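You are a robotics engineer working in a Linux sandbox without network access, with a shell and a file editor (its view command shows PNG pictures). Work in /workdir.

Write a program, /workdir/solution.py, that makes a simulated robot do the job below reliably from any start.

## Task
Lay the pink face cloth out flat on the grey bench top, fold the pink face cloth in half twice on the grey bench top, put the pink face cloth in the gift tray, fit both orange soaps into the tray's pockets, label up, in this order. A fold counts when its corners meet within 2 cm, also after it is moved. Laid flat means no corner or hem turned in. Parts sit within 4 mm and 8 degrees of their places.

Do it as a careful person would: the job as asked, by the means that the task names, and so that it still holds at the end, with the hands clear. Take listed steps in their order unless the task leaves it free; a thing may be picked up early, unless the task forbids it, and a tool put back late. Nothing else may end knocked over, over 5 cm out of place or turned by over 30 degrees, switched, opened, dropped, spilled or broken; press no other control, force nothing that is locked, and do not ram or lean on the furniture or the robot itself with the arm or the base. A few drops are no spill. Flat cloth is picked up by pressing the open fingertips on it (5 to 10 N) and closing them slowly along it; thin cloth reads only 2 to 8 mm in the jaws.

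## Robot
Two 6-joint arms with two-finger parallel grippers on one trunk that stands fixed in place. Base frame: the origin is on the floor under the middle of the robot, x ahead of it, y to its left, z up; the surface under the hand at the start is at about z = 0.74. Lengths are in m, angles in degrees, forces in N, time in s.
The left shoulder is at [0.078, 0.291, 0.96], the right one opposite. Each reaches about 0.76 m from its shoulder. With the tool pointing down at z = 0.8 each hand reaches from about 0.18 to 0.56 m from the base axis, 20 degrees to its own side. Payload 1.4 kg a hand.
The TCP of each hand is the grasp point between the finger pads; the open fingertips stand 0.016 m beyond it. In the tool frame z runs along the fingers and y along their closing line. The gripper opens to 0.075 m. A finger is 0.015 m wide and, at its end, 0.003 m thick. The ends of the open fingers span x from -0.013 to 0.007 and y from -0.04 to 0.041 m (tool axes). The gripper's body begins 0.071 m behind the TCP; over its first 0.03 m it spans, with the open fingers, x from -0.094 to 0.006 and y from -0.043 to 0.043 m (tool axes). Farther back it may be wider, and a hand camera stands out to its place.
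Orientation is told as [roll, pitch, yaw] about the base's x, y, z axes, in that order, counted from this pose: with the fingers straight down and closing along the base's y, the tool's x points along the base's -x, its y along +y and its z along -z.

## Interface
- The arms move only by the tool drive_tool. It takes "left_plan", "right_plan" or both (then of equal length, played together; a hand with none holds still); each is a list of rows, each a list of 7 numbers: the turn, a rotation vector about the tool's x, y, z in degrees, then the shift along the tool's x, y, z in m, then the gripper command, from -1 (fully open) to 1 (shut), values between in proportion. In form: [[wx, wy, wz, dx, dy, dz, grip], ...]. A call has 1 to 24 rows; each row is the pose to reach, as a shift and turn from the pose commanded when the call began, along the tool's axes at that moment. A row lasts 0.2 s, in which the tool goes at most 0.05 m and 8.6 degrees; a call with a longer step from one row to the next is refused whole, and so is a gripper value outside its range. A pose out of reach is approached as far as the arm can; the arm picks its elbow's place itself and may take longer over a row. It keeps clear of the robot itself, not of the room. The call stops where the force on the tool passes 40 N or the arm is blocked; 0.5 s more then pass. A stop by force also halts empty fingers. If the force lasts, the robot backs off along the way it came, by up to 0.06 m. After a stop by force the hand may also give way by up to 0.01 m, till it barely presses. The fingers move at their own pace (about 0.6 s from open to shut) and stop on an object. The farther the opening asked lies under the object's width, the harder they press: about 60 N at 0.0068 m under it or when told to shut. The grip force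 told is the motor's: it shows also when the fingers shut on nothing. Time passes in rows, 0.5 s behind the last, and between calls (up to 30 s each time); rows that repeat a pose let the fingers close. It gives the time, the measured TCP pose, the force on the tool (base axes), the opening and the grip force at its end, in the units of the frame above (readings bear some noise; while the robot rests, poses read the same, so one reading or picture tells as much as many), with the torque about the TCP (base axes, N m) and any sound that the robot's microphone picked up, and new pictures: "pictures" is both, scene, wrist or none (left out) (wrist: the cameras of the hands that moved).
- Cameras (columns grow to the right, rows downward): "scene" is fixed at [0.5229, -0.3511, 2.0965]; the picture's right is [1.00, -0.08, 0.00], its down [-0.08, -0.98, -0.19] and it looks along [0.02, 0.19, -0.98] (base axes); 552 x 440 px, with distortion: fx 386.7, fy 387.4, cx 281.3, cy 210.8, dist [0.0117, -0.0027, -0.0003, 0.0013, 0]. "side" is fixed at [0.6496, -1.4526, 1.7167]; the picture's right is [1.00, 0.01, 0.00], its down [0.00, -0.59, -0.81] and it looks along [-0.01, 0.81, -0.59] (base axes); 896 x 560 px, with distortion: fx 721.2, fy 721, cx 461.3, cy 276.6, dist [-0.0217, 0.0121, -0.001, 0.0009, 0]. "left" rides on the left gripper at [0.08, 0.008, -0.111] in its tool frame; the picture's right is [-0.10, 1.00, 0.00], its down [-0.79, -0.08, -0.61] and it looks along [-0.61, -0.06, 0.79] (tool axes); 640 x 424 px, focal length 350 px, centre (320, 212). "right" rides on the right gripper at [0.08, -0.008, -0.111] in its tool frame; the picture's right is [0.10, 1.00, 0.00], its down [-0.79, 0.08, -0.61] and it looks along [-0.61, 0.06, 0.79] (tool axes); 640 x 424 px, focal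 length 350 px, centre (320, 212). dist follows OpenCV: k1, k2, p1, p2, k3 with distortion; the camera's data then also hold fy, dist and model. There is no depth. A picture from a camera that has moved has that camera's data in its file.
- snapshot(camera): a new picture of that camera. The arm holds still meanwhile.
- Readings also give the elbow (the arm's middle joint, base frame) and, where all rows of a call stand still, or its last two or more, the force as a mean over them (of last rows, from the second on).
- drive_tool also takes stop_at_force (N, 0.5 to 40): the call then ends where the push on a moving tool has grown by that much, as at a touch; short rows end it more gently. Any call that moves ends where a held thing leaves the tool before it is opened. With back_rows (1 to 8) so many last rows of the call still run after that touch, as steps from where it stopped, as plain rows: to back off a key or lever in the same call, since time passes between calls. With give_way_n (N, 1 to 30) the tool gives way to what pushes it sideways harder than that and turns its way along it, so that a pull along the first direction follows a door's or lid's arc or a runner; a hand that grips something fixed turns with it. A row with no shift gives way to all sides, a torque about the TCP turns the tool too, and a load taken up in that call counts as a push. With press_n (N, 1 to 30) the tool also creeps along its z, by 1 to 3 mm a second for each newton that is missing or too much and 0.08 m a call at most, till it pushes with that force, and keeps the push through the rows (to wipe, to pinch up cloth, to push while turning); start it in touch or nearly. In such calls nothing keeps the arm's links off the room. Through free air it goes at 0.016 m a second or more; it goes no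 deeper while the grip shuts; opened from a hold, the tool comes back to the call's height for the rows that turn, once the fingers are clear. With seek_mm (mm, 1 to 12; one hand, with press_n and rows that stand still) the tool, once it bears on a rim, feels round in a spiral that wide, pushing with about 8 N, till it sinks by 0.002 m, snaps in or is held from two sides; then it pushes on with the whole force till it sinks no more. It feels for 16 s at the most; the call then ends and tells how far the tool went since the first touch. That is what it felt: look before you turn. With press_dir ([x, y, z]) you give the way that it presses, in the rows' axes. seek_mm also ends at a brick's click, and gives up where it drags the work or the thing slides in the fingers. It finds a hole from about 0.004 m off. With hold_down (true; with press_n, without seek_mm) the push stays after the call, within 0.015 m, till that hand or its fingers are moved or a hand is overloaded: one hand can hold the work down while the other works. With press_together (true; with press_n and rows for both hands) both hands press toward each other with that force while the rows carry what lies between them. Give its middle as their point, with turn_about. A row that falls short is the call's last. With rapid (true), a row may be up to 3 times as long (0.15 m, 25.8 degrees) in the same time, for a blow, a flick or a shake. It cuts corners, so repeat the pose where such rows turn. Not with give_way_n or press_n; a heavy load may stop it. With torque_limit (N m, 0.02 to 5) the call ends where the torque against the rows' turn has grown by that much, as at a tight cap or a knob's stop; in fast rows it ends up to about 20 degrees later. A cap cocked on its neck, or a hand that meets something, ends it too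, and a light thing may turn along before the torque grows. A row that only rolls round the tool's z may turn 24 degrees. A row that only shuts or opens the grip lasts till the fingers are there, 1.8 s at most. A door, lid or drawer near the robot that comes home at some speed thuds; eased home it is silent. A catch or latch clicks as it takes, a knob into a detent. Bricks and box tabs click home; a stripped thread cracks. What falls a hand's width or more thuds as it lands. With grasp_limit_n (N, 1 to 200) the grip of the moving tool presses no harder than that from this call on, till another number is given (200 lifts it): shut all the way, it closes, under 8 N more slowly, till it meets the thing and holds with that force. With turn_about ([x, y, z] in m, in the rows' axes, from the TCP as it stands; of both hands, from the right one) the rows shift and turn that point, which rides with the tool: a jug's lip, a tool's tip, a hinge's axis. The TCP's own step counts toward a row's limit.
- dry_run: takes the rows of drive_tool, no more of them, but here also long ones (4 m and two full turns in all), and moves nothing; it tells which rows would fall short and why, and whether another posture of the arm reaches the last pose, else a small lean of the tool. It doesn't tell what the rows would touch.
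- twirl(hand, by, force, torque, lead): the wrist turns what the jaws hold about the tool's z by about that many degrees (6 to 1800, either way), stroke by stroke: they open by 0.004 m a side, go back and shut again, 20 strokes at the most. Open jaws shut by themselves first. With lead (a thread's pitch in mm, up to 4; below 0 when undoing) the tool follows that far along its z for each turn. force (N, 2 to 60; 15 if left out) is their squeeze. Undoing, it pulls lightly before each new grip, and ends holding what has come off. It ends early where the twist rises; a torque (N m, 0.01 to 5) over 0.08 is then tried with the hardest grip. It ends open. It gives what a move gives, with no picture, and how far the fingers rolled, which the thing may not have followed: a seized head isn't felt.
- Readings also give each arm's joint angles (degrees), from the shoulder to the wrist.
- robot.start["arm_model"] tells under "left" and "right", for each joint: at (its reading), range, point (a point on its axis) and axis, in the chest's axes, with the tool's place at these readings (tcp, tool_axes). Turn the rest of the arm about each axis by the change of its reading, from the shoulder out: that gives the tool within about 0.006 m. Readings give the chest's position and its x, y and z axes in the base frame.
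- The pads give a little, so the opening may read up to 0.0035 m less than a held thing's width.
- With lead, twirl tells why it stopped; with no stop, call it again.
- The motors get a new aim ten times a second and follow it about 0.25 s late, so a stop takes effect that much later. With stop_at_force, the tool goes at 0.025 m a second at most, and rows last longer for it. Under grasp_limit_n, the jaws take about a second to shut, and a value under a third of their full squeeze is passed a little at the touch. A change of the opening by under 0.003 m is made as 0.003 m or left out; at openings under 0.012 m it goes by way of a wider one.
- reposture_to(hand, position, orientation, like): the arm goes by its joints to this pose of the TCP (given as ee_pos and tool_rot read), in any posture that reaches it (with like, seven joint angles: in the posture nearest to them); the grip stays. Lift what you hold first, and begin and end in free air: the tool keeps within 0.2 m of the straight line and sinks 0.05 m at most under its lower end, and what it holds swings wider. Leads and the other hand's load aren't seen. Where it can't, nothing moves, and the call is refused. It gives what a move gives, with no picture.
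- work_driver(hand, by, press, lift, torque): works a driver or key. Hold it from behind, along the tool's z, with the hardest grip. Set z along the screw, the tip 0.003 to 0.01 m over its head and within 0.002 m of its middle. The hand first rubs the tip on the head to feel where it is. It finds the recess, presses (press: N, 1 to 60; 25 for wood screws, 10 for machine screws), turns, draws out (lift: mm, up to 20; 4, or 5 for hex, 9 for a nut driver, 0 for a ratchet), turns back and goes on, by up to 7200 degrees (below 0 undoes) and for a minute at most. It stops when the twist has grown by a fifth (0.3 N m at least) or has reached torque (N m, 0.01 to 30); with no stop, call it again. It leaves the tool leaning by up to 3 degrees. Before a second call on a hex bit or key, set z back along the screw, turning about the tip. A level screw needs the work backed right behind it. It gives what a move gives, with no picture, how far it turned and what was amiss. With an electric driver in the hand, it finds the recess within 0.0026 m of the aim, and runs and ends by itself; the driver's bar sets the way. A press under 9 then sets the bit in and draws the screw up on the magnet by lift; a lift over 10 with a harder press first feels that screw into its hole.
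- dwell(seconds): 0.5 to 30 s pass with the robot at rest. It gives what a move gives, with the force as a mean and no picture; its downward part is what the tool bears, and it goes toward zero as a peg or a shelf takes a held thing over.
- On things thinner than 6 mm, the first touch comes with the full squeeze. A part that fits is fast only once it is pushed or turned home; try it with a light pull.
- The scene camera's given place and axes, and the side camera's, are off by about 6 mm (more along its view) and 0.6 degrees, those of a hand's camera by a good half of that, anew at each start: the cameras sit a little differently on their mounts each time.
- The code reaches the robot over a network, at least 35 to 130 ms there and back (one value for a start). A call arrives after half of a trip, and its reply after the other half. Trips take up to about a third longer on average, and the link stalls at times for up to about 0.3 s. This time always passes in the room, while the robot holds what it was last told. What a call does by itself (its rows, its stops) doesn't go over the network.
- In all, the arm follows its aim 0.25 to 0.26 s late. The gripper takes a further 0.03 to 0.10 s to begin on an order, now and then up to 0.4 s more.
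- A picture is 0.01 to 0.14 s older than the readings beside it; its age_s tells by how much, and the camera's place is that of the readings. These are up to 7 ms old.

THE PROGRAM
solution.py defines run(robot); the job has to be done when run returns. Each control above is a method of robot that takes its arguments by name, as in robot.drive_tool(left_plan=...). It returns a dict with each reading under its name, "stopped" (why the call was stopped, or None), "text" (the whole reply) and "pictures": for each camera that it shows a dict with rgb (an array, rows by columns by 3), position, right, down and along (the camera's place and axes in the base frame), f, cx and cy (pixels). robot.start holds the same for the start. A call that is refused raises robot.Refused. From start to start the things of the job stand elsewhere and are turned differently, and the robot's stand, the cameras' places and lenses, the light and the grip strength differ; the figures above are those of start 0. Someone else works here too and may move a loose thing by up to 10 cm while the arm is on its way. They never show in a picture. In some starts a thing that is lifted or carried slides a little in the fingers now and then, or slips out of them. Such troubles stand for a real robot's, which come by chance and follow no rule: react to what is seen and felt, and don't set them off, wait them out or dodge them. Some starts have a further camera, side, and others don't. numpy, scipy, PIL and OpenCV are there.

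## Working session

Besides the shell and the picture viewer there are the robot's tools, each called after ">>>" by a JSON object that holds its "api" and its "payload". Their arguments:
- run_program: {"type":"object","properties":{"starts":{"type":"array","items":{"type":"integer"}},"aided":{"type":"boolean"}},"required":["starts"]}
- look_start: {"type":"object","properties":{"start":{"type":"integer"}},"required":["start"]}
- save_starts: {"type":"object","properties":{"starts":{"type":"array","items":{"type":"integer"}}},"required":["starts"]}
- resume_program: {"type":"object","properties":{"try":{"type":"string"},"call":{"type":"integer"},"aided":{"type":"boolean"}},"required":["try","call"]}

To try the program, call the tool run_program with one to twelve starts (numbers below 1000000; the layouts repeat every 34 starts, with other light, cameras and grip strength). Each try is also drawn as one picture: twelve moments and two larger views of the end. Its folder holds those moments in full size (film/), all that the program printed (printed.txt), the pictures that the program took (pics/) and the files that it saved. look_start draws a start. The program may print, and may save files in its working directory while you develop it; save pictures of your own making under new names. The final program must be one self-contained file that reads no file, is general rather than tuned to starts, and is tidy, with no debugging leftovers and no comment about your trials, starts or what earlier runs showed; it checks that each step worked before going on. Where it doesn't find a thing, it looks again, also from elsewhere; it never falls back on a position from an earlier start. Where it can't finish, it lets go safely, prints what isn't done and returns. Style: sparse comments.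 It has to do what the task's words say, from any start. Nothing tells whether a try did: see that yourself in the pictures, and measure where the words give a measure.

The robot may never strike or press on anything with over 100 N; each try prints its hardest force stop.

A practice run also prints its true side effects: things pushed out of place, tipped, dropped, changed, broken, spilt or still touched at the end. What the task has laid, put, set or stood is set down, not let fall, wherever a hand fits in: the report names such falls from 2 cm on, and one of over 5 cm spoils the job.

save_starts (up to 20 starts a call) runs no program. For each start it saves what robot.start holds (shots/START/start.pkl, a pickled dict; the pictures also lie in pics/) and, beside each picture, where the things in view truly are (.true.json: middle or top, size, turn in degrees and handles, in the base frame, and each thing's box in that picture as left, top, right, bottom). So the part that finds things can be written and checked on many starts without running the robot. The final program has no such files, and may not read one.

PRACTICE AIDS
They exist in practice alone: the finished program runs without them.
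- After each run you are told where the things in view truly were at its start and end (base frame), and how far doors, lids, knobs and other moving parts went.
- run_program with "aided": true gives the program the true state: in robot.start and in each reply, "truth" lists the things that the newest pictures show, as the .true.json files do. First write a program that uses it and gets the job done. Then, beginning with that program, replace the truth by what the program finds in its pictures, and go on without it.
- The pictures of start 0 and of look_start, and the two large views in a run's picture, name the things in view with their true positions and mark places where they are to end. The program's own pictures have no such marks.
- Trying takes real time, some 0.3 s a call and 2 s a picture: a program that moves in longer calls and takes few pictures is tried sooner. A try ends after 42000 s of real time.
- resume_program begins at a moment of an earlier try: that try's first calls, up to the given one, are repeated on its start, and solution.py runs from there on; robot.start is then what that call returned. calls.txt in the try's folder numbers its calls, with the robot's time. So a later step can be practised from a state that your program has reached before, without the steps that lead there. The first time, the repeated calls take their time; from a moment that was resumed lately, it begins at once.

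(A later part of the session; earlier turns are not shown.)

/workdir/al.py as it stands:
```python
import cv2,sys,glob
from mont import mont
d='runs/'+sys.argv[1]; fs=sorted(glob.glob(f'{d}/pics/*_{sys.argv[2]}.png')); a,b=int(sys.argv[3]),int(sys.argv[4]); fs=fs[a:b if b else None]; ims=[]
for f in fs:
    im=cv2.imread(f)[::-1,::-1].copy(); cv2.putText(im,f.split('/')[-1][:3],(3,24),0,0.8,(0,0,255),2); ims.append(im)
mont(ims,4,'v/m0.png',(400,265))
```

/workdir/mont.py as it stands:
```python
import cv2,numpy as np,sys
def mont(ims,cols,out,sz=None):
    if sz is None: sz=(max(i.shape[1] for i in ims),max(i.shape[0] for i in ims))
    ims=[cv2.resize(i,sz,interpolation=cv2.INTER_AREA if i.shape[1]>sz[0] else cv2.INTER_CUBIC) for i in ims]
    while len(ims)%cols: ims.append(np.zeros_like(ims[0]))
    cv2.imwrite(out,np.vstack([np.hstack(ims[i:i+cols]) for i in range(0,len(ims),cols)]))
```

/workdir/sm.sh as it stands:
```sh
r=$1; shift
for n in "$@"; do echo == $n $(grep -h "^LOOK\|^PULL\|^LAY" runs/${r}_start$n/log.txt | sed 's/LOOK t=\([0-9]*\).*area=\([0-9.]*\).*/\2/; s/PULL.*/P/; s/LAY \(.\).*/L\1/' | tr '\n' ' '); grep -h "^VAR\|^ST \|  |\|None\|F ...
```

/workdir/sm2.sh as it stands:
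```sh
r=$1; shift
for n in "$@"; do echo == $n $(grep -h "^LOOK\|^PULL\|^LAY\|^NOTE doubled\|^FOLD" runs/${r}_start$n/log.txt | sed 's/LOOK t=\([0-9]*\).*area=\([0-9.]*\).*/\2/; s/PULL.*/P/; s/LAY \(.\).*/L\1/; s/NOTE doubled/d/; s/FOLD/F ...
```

View /workdir/v/m0.png

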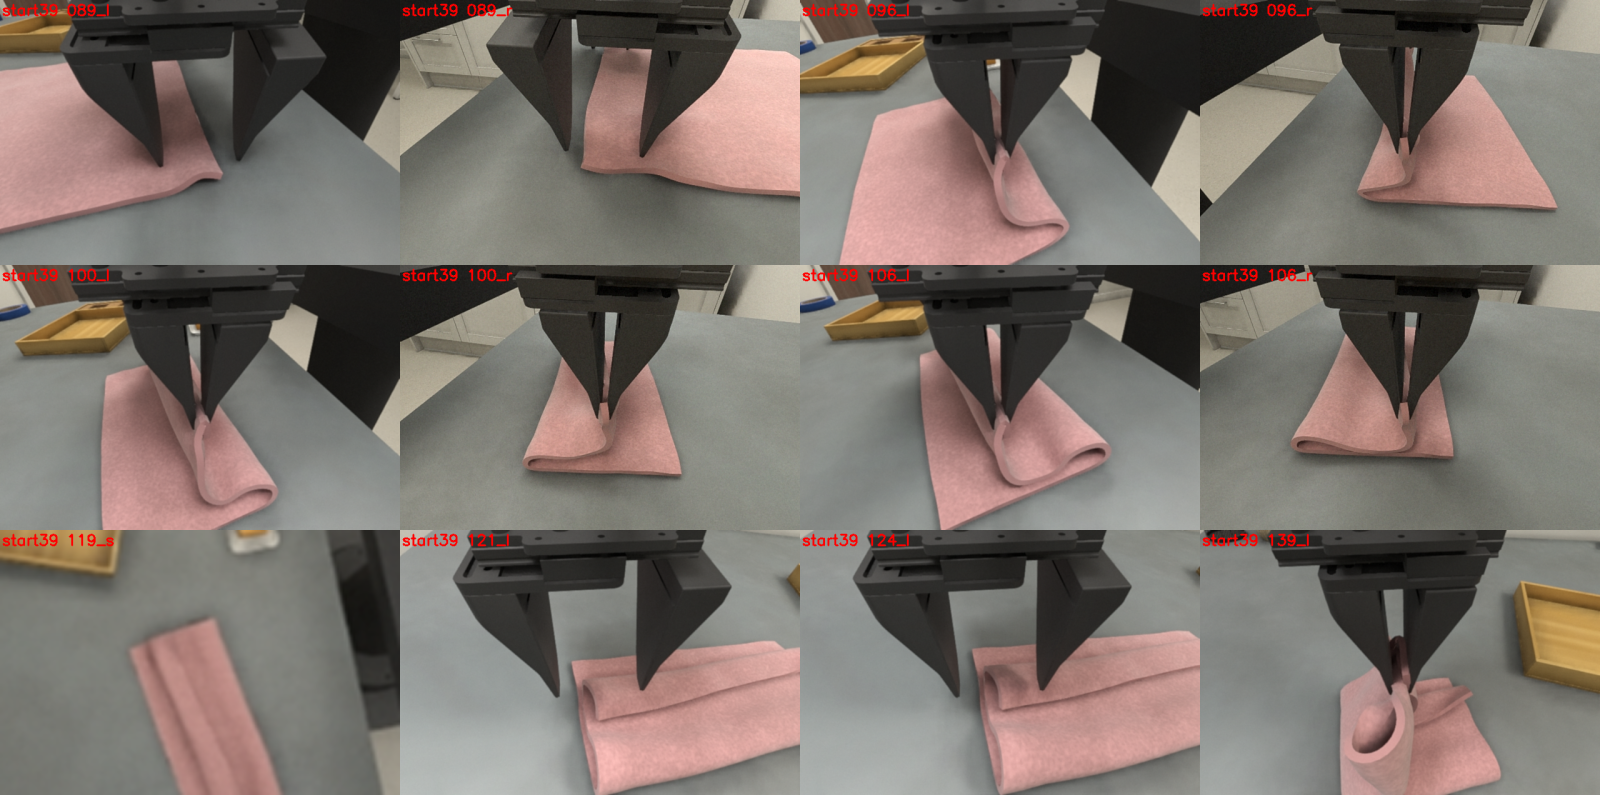

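```bash
cd /workdir && for n in 1 3; do echo == $n; grep -h "^LOOK\|^PULL\|^LAY\|^NOTE\|holds\|pinch \|None\|  |" runs/041_start$n/log.txt | sed 's/p=.*rot=/rot=/; s/, /,/g' | cut -c1-210; done; sh sm2.sh 041 9 12 22 26 | grep ==;  sh sm2.sh 044 4 29 2 10 19 5 38 63 36 44 53 39 | grep == | cut -c1-70
```

```text
== 1
LOOK t=3/11 area=0.43 angles=[111,134,100,82] open=0.4 top=0.791 oc=[[0.512,0.242,0.743],[0.402,0.179,0.75],[0.48,0.116,0.748],[0.617,0.178,0.743]]
  holds [] []
PULL left [0.406 0.189] [0.31 0.03]
  pinch   t=22 l rot=[ 0. -0. 36.] F=[-2.  1. 10.] w=0.0047 ff=9.5
LOOK t=33/217 area=0.82 angles=[97,113,102] open=0.8 top=0.781 oc=[[0.41,0.197,0.743],[0.305,0.018,0.749],[0.56,0.0,0.743],[0.568,0.18,0.743]]
  holds [] [23]
PULL left [0.307 0.027] [0.28 0.27]
  pinch   t=49 l rot=[ 0. -0. 40.] F=[ 1. -0. 11.] w=0.005 ff=12.4
LOOK t=60/400 area=0.59 angles=[94,83,98,98] open=0.57 top=0.77 oc=[[0.385,0.225,0.749],[0.28,0.278,0.756],[0.384,0.042,0.743],[0.548,0.168,0.743]]
  holds [64,76,78,111] [57,65]
LAY edge [0.28 0.28] [0.39 0.05]
  pinch   t=76 l rot=[  5.  -4. -66.] F=[-7. -2. 11.] w=0.0043 ff=54.1
  pinch   t=76 r rot=[ -6. -16. 116.] F=[-9. -7. 10.] w=0.004 ff=53.9
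LOOK t=102/721 area=0.74 angles=[104,102,99,99] open=0.72 top=0.782 oc=[[0.397,0.23,0.743],[0.316,0.259,0.782],[0.335,0.001,0.743],[0.568,0.122,0.743]]
  holds [56,89,54,66,62,71] [42,50,55]
LAY edge [0.31 0.28] [0.34 0.01]
  pinch   t=117 l rot=[  5.  -1. -84.] F=[-8. -1. 12.] w=0.0068 ff=21.9
  pinch   t=117 r rot=[-6. -9. 97.] F=[-8. -5. 10.] w=0.004 ff=54.1
NOTE doubled
LOOK t=131/875 area=0.76 angles=[102,136,131,111,99] open=0.73 top=0.782 oc=[[0.402,0.236,0.743],[0.331,0.262,0.782],[0.329,0.001,0.743],[0.57,0.113,0.743]]
  holds [56,88,70,81] [42,65]
LAY edge [0.57 0.12] [0.33 0.01]
  pinch   t=146 l rot=[  5. -23.  21.] F=[ 9. -7.  5.] w=0.005 ff=15.9
  pinch   t=146 r rot=[  8. -32.  21.] F=[-4. -8. 14.] w=0.0065 ff=23.1
NOTE doubled
LOOK t=156/998 area=0.76 angles=[98,138,125,116,98] open=0.74 top=0.781 oc=[[0.405,0.237,0.743],[0.33,0.263,0.781],[0.327,0.002,0.743],[0.575,0.103,0.743]]
  holds [78,111,125,136] [64,120]
LAY corner [0.57 0.11] [0.33 0.01]
  pinch   t=176 l rot=[ -2. -11. -15.] F=[-3.  2. 12.] w=0.0032 ff=8.3
  pinch   t=176 r rot=[-2. -4. 56.] F=[-2.  0. 12.] w=0.0047 ff=17.3
  | ['stopped in row 3 (left hand): the held thing left the tool; the commanded pose is now the measured one']
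LOOK t=186/1180 area=0.77 angles=[95,130,92,89] open=0.75 top=0.773 oc=[[0.409,0.236,0.743],[0.304,0.253,0.771],[0.326,-0.007,0.743],[0.575,0.092,0.744]]
  holds [84,95] [57,80]
LAY corner [0.3  0.27] [0.33 0.  ]
  pinch   t=200 l rot=[ -2.  -4. -42.] F=[-2. -1. 14.] w=0.009 ff=49.8
  pinch   t=200 r rot=[ 2. -5. 60.] F=[-4. -4. 10.] w=0.0043 ff=54.2
NOTE doubled
LOOK t=210/1359 area=0.75 angles=[93,127,106,95] open=0.73 top=0.784 oc=[[0.412,0.241,0.743],[0.328,0.264,0.784],[0.311,0.011,0.743],[0.569,0.085,0.744]]
  holds [] [64]
PULL left [0.567 0.092] [0.55 0.02]
  pinch   t=224 l rot=[ -1. -20. -22.] F=[-3.  0. 10.] w=0.0 ff=41.6
LOOK t=232/1452 area=0.76 angles=[103,132,91,99] open=0.74 top=0.779 oc=[[0.422,0.24,0.743],[0.33,0.264,0.779],[0.327,0.004,0.744],[0.574,0.085,0.744]]
  holds [] [88]
PULL left [0.571 0.093] [0.55 0.02]
  pinch   t=252 l rot=[  0. -16. -20.] F=[-10.   3.  10.] w=0.0043 ff=15.8
LOOK t=263/1626 area=0.70 angles=[76,125,85,101] open=0.69 top=0.777 oc=[[0.464,0.209,0.743],[0.382,0.254,0.777],[0.329,0.0,0.745],[0.564,0.009,0.747]]
  | EXC Traceback (most recent call last):
== 3
LOOK t=4/12 area=0.37 angles=[98,110,97,108] open=0.36 top=0.791 oc=[[0.583,0.229,0.743],[0.484,0.196,0.745],[0.522,0.184,0.76],[0.68,0.132,0.744]]
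  holds [] []
PULL left [0.487 0.198] [0.28  0.278]
  pinch   t=25 l rot=[ 0.  0. 22.] F=[ 3. -0.  9.] w=0.0036 ff=51.8
LOOK t=34/270 area=0.45 angles=[97,128,134,87,109] open=0.45 top=0.78 oc=[[0.408,0.281,0.743],[0.268,0.289,0.747],[0.322,0.215,0.762],[0.515,0.172,0.743]]
  holds [] []
PULL left [0.38 0.17] [0.31  0.038]
  pinch   t=45 l rot=[-1.  0. 83.] F=[-2. -1. 15.] w=0.0042 ff=52.4
LOOK t=59/458 area=0.64 angles=[138,128,138,89,111,92,94] open=0.64 top=0.786 oc=[[0.403,0.259,0.743],[0.276,0.298,0.749],[0.263,0.083,0.743],[0.435,0.132,0.743]]
  holds [] []
PULL left [0.395 0.315] [0.55  0.328]
  | ['stopped in row 7 (left hand): the held thing left the tool; the commanded pose is now the measured one']
  pinch   t=78 l rot=[  0.   0. -82.] F=[-4.  1.  7.] w=0.0084 ff=51.3
LOOK t=89/660 area=0.63 angles=[125,141,78,93,96,142] open=0.63 top=0.781 oc=[[0.522,0.278,0.743],[0.45,0.36,0.748],[0.328,0.189,0.743],[0.501,0.145,0.743]]
  holds [] []
PULL left [0.332 0.192] [0.28  0.278]
  pinch   t=105 l rot=[-0.  0.  1.] F=[-1.  1. 10.] w=0.0053 ff=13.7
LOOK t=113/817 area=0.63 angles=[87,94,41,131] open=0.63 top=0.78 oc=[[0.519,0.279,0.743],[0.44,0.38,0.747],[0.272,0.286,0.754],[0.437,0.167,0.743]]
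  holds [] []
PULL left [0.274 0.288] [0.31  0.038]
  pinch   t=125 l rot=[ -0.  -0. -33.] F=[ 0. -2.  9.] w=0.004 ff=52.2
LOOK t=140/990 area=0.66 angles=[127,142,113,92,53] open=0.66 top=0.774 oc=[[0.512,0.28,0.743],[0.302,0.216,0.747],[0.31,0.017,0.743],[0.451,0.096,0.744]]
  holds [] []
PULL left [0.304 0.218] [0.31  0.038]
  pinch   t=156 l rot=[ -0.   0. -18.] F=[ 1.  0. 10.] w=0.005 ff=9.7
LOOK t=171/1224 area=0.61 angles=[128,95,73,47] open=0.61 top=0.782 oc=[[0.386,0.268,0.743],[0.318,0.024,0.755],[0.331,-0.068,0.748],[0.459,0.078,0.743]]
  holds [51,64] [45]
LAY edge [0.39 0.27] [0.32 0.03]
  pinch   t=186 l rot=[   5.   -8. -106.] F=[-7.  2. 11.] w=0.0042 ff=51.8
  pinch   t=186 r rot=[ -5. -22.  75.] F=[-7. -5. 11.] w=0.0086 ff=26.0
NOTE doubled
LOOK t=196/1384 area=0.59 angles=[129,82,111,52] open=0.59 top=0.783 oc=[[0.397,0.284,0.743],[0.315,0.04,0.765],[0.313,-0.052,0.75],[0.459,0.079,0.743]]
  holds [81,92] [75]
LAY edge [0.4  0.28] [0.31 0.04]
  pinch   t=210 l rot=[   5.   -8. -108.] F=[-6.  2. 11.] w=0.0042 ff=51.6
  pinch   t=210 r rot=[ -6. -21.  72.] F=[-7. -6. 11.] w=0.008 ff=49.8
NOTE doubled
LOOK t=219/1537 area=0.55 angles=[128,79,110,59] open=0.54 top=0.778 oc=[[0.396,0.289,0.743],[0.33,0.038,0.768],[0.32,-0.045,0.749],[0.461,0.082,0.743]]
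  holds [] []
PULL left [0.319 0.087] [0.28  0.278]
  pinch   t=231 l rot=[ -0.  -0. -10.] F=[-1.  2. 11.] w=0.0076 ff=48.0
LOOK t=246/1731 area=0.72 angles=[135,141,96,124,95] open=0.72 top=0.779 oc=[[0.457,0.305,0.743],[0.27,0.252,0.749],[0.207,0.13,0.745],[0.424,0.099,0.743]]
  | EXC Traceback (most recent call last):
== 9 0.39 P 0.80 P 0.82 Lc 0.98 F1 0.52 F2 0.52 F2 0.27 0.27 0.25 0.26 0.26
== 12 0.38 P 0.38 P 0.38 P 0.68 Le d 0.70 Le d 0.73 P 0.60 Le 1.01 F1 0.51 F2 0.52 F2 0.51 F2 0.52 F2 0.27 0.27
== 22 0.36 P 0.58 Le 0.94 Le 0.99 F1 0.51 F2 0.26 0.25 0.25 0.25
== 26 0.36 P 0.48 P 0.72 P 0.92 Le 1.01 F1 0.50 F2 0.27 0.27 0.27 0.27 0.27
== 4 0.49 P 0.73 Le 1.01 F1 0.50 F2 0.26 0.26 0.27 0.26 0.23
== 29 0.41 P 0.77 Le 1.03 F1 0.52 F2 0.27 0.27 0.27 0.27
== 2 0.37 P 0.75 Lc 0.96 Le 0.99 F1 0.50 F2 0.28 0.28 0.28
== 10 0.39 P 0.81 P 0.87 Le 1.02 F1 0.51 F2 0.27 0.27 0.28 0.27 0.27
== 19 0.37 P 0.84 P 0.95 Le 1.01 F1 0.52 F2 0.28 0.26 0.27 0.27 0.33
== 5 0.41 P 0.81 P 0.87 Le 1.03 F1 0.53 F2 0.28 0.28 0.28 0.27 0.25
== 38 0.49 P 0.78 Le 1.00 F1 0.52 F2 0.27 0.26 0.28 0.27 0.24
== 63 0.39 P 0.69 Le 1.03 F1 0.53 F2 0.27 0.27 0.27 0.26 0.26
== 36 0.37 P 0.77 Lc 1.01 F1 0.53 F2 0.53 F2 0.26 0.27 0.28 0.27
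== 44 0.39 P 0.80 P 0.85 Le 1.02 F1 0.51 F2 0.27 0.27 0.27 0.27 0.27 0
== 53 0.37 P 0.89 P 1.00 Lc 0.99 F1 0.51 F2 0.27 0.27 0.28 0.28 0.27
== 39 0.40 P 0.79 P 0.84 Le 1.01 F1 0.47 F2 0.24 0.24 0.24 0.21
```

```bash
cd /workdir && grep -h "^BED" runs/044_start*/log.txt | sed 's/np.float64//g'; for n in 4 29 38 63 44 53 39 10 2; do echo == $n; awk '/^STOW/{s=$2" "$3; w=""} /^  (pinch|carry) .* r /{match($0,/w=[0-9.]+/); w=w" "substr($0,RSTART+2,RLENGTH-2)} /^  gauge r/{g=$3" "$4} /^ST (held|over|down)/{x=x" | "$3$4$5$6$7$8} /^ST stow/{if(s ~ /E/) print s, g, w, x; x=""}' runs/044_start$n/log.txt; done
```

```text
BED along -63.0 89.0 across -57.0 93.0 area 0.265 overhang -0.004 tray [ 0.536 -0.2  ]
BED along -71.0 93.0 across -72.0 81.0 area 0.285 overhang -0.005 tray [ 0.554 -0.193]
BED along -46.0 98.0 across -70.0 73.0 area 0.269 overhang 0.001 tray [ 0.434 -0.431]
BED along -65.0 82.0 across -62.0 78.0 area 0.273 overhang -0.015 tray [ 0.553 -0.215]
BED along -65.0 91.0 across -74.0 94.0 area 0.235 overhang -0.004 tray [ 0.432 -0.218]
BED along -85.0 47.0 across -51.0 92.0 area 0.212 overhang -0.006 tray [ 0.545 -0.216]
BED along -71.0 64.0 across -67.0 84.0 area 0.23 overhang -0.014 tray [ 0.445 -0.243]
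BED along -47.0 91.0 across -56.0 88.0 area 0.255 overhang -0.006 tray [ 0.583 -0.24 ]
BED along -76.0 64.0 across -60.0 87.0 area 0.246 overhang -0.012 tray [ 0.556 -0.215]
BED along -89.0 76.0 across -96.0 58.0 area 0.271 overhang 0.0 tray [ 0.502 -0.255]
BED along -80.0 72.0 across -83.0 65.0 area 0.263 overhang -0.014 tray [ 0.414 -0.445]
== 4
Ec bench in=1.9 side=1.3  0.009 0.0088 0.0088 0.0088 0.0085 0.0578 0.0578  | B[-4,-11]C[-4,-15]D[-8,-9] | B[-2,-14]C[-1,-18]D[-4,-12] | B[-1,-14]C[1,-17]D[0,-10]
== 29
Ec bench in=-4.3 side=5.1  0.0092 0.0088 0.0088 0.0088 0.0086 0.0583 0.0583  | B[-1,-15]C[-17,-16]D[-9,-7] | B[0,-18]C[-15,-19]D[-7,-10] | B[1,-19]C[-11,-19]D[-3,-11]
== 38
Ec bench in=-0.6 side=4.7  0.009 0.0084 0.0084 0.0084 0.0081 0.0583 0.0583  | B[-2,-18]C[-13,-9]D[-4,-3] | B[-2,-18]C[-14,-10]D[-5,-3] | B[-2,-18]C[-9,-8]D[-1,-2]
== 63
Em bench in=-4.9 side=0.2  0.0093 0.009 0.009 0.009 0.0087 0.0561 0.0561  | B[2,-18]C[-3,-15]D[3,-9] | B[4,-21]C[-1,-17]D[5,-12] | B[5,-19]C[3,-18]D[11,-11]
Ec tray in=-3.2 side=-2.8  0.0111 0.0108 0.0108 0.0108 0.0108 0.0582 0.0582  | B[-8,-22]C[-18,-22]D[-9,-19] | B[-9,-21]C[-18,-20]D[-9,-16] | B[-8,-22]C[-16,-21]D[-6,-17]
== 44
Em bench in=-1.8 side=-0.6  0.0099 0.0091 0.0091 0.0091 0.0091 0.0559 0.0559  | B[6,-8]C[-3,-12]D[7,-11] | B[11,-15]C[1,-18]D[12,-18] | B[12,-15]C[5,-18]D[19,-18]
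Ec bench in=2.2 side=-1.9  0.0114 0.011 0.011 0.011 0.011 0.0581 0.0581  | B[-5,-3]C[-12,-9]D[-12,-8] | B[-5,-3]C[-11,-9]D[-11,-8] | B[-4,-2]C[-8,-8]D[-7,-7]
== 53
Ec tray in=-4.4 side=-0.5  0.0086 0.0079 0.0079 0.0079 0.0079 0.0581 0.0581  | B[-2,-8]C[-20,1]D[-15,-14] | B[-3,-7]C[-20,2]D[-14,-14] | B[-3,-7]C[-17,2]D[-10,-14]
== 39
Ec bench in=-4.5 side=1.3  0.0119 0.0113 0.0113 0.0111 0.0111 0.0583 0.0583  | B[9,29]C[12,52]D[13,-7] | B[21,9]C[23,32]D[26,-26] | B[18,21]C[20,44]D[22,-15]
Em bench in=-0.9 side=-0.7  0.0105 0.01 0.01 0.01 0.01 0.0562 0.0562  | B[10,30]C[16,52]D[7,0] | B[32,-3]C[37,19]D[31,-33] | B[36,0]C[40,21]D[36,-31]
== 10
Em bench in=-0.9 side=-1.1  0.009 0.0085 0.0085 0.0085 0.0083 0.0565 0.0565  | B[2,-14]C[-4,-14]D[-5,-9] | B[4,-16]C[-2,-16]D[-3,-10] | B[2,-14]C[-1,-14]D[0,-8]
== 2
```

```bash
cd /workdir && ls runs/044_start53/pics | grep png | tail -16 | tr '\n' ' '; python3 al.py 044_start53 right -8 0
```

```text
258_right.png 262_right.png 265_right.png 271_right.png 275_right.png 277_right.png 278_left.png 282_right.png 284_left.png 286_right.png 287_left.png 289_right.png 290_left.png 295_right.png 296_left.png 300_scene.png 
```

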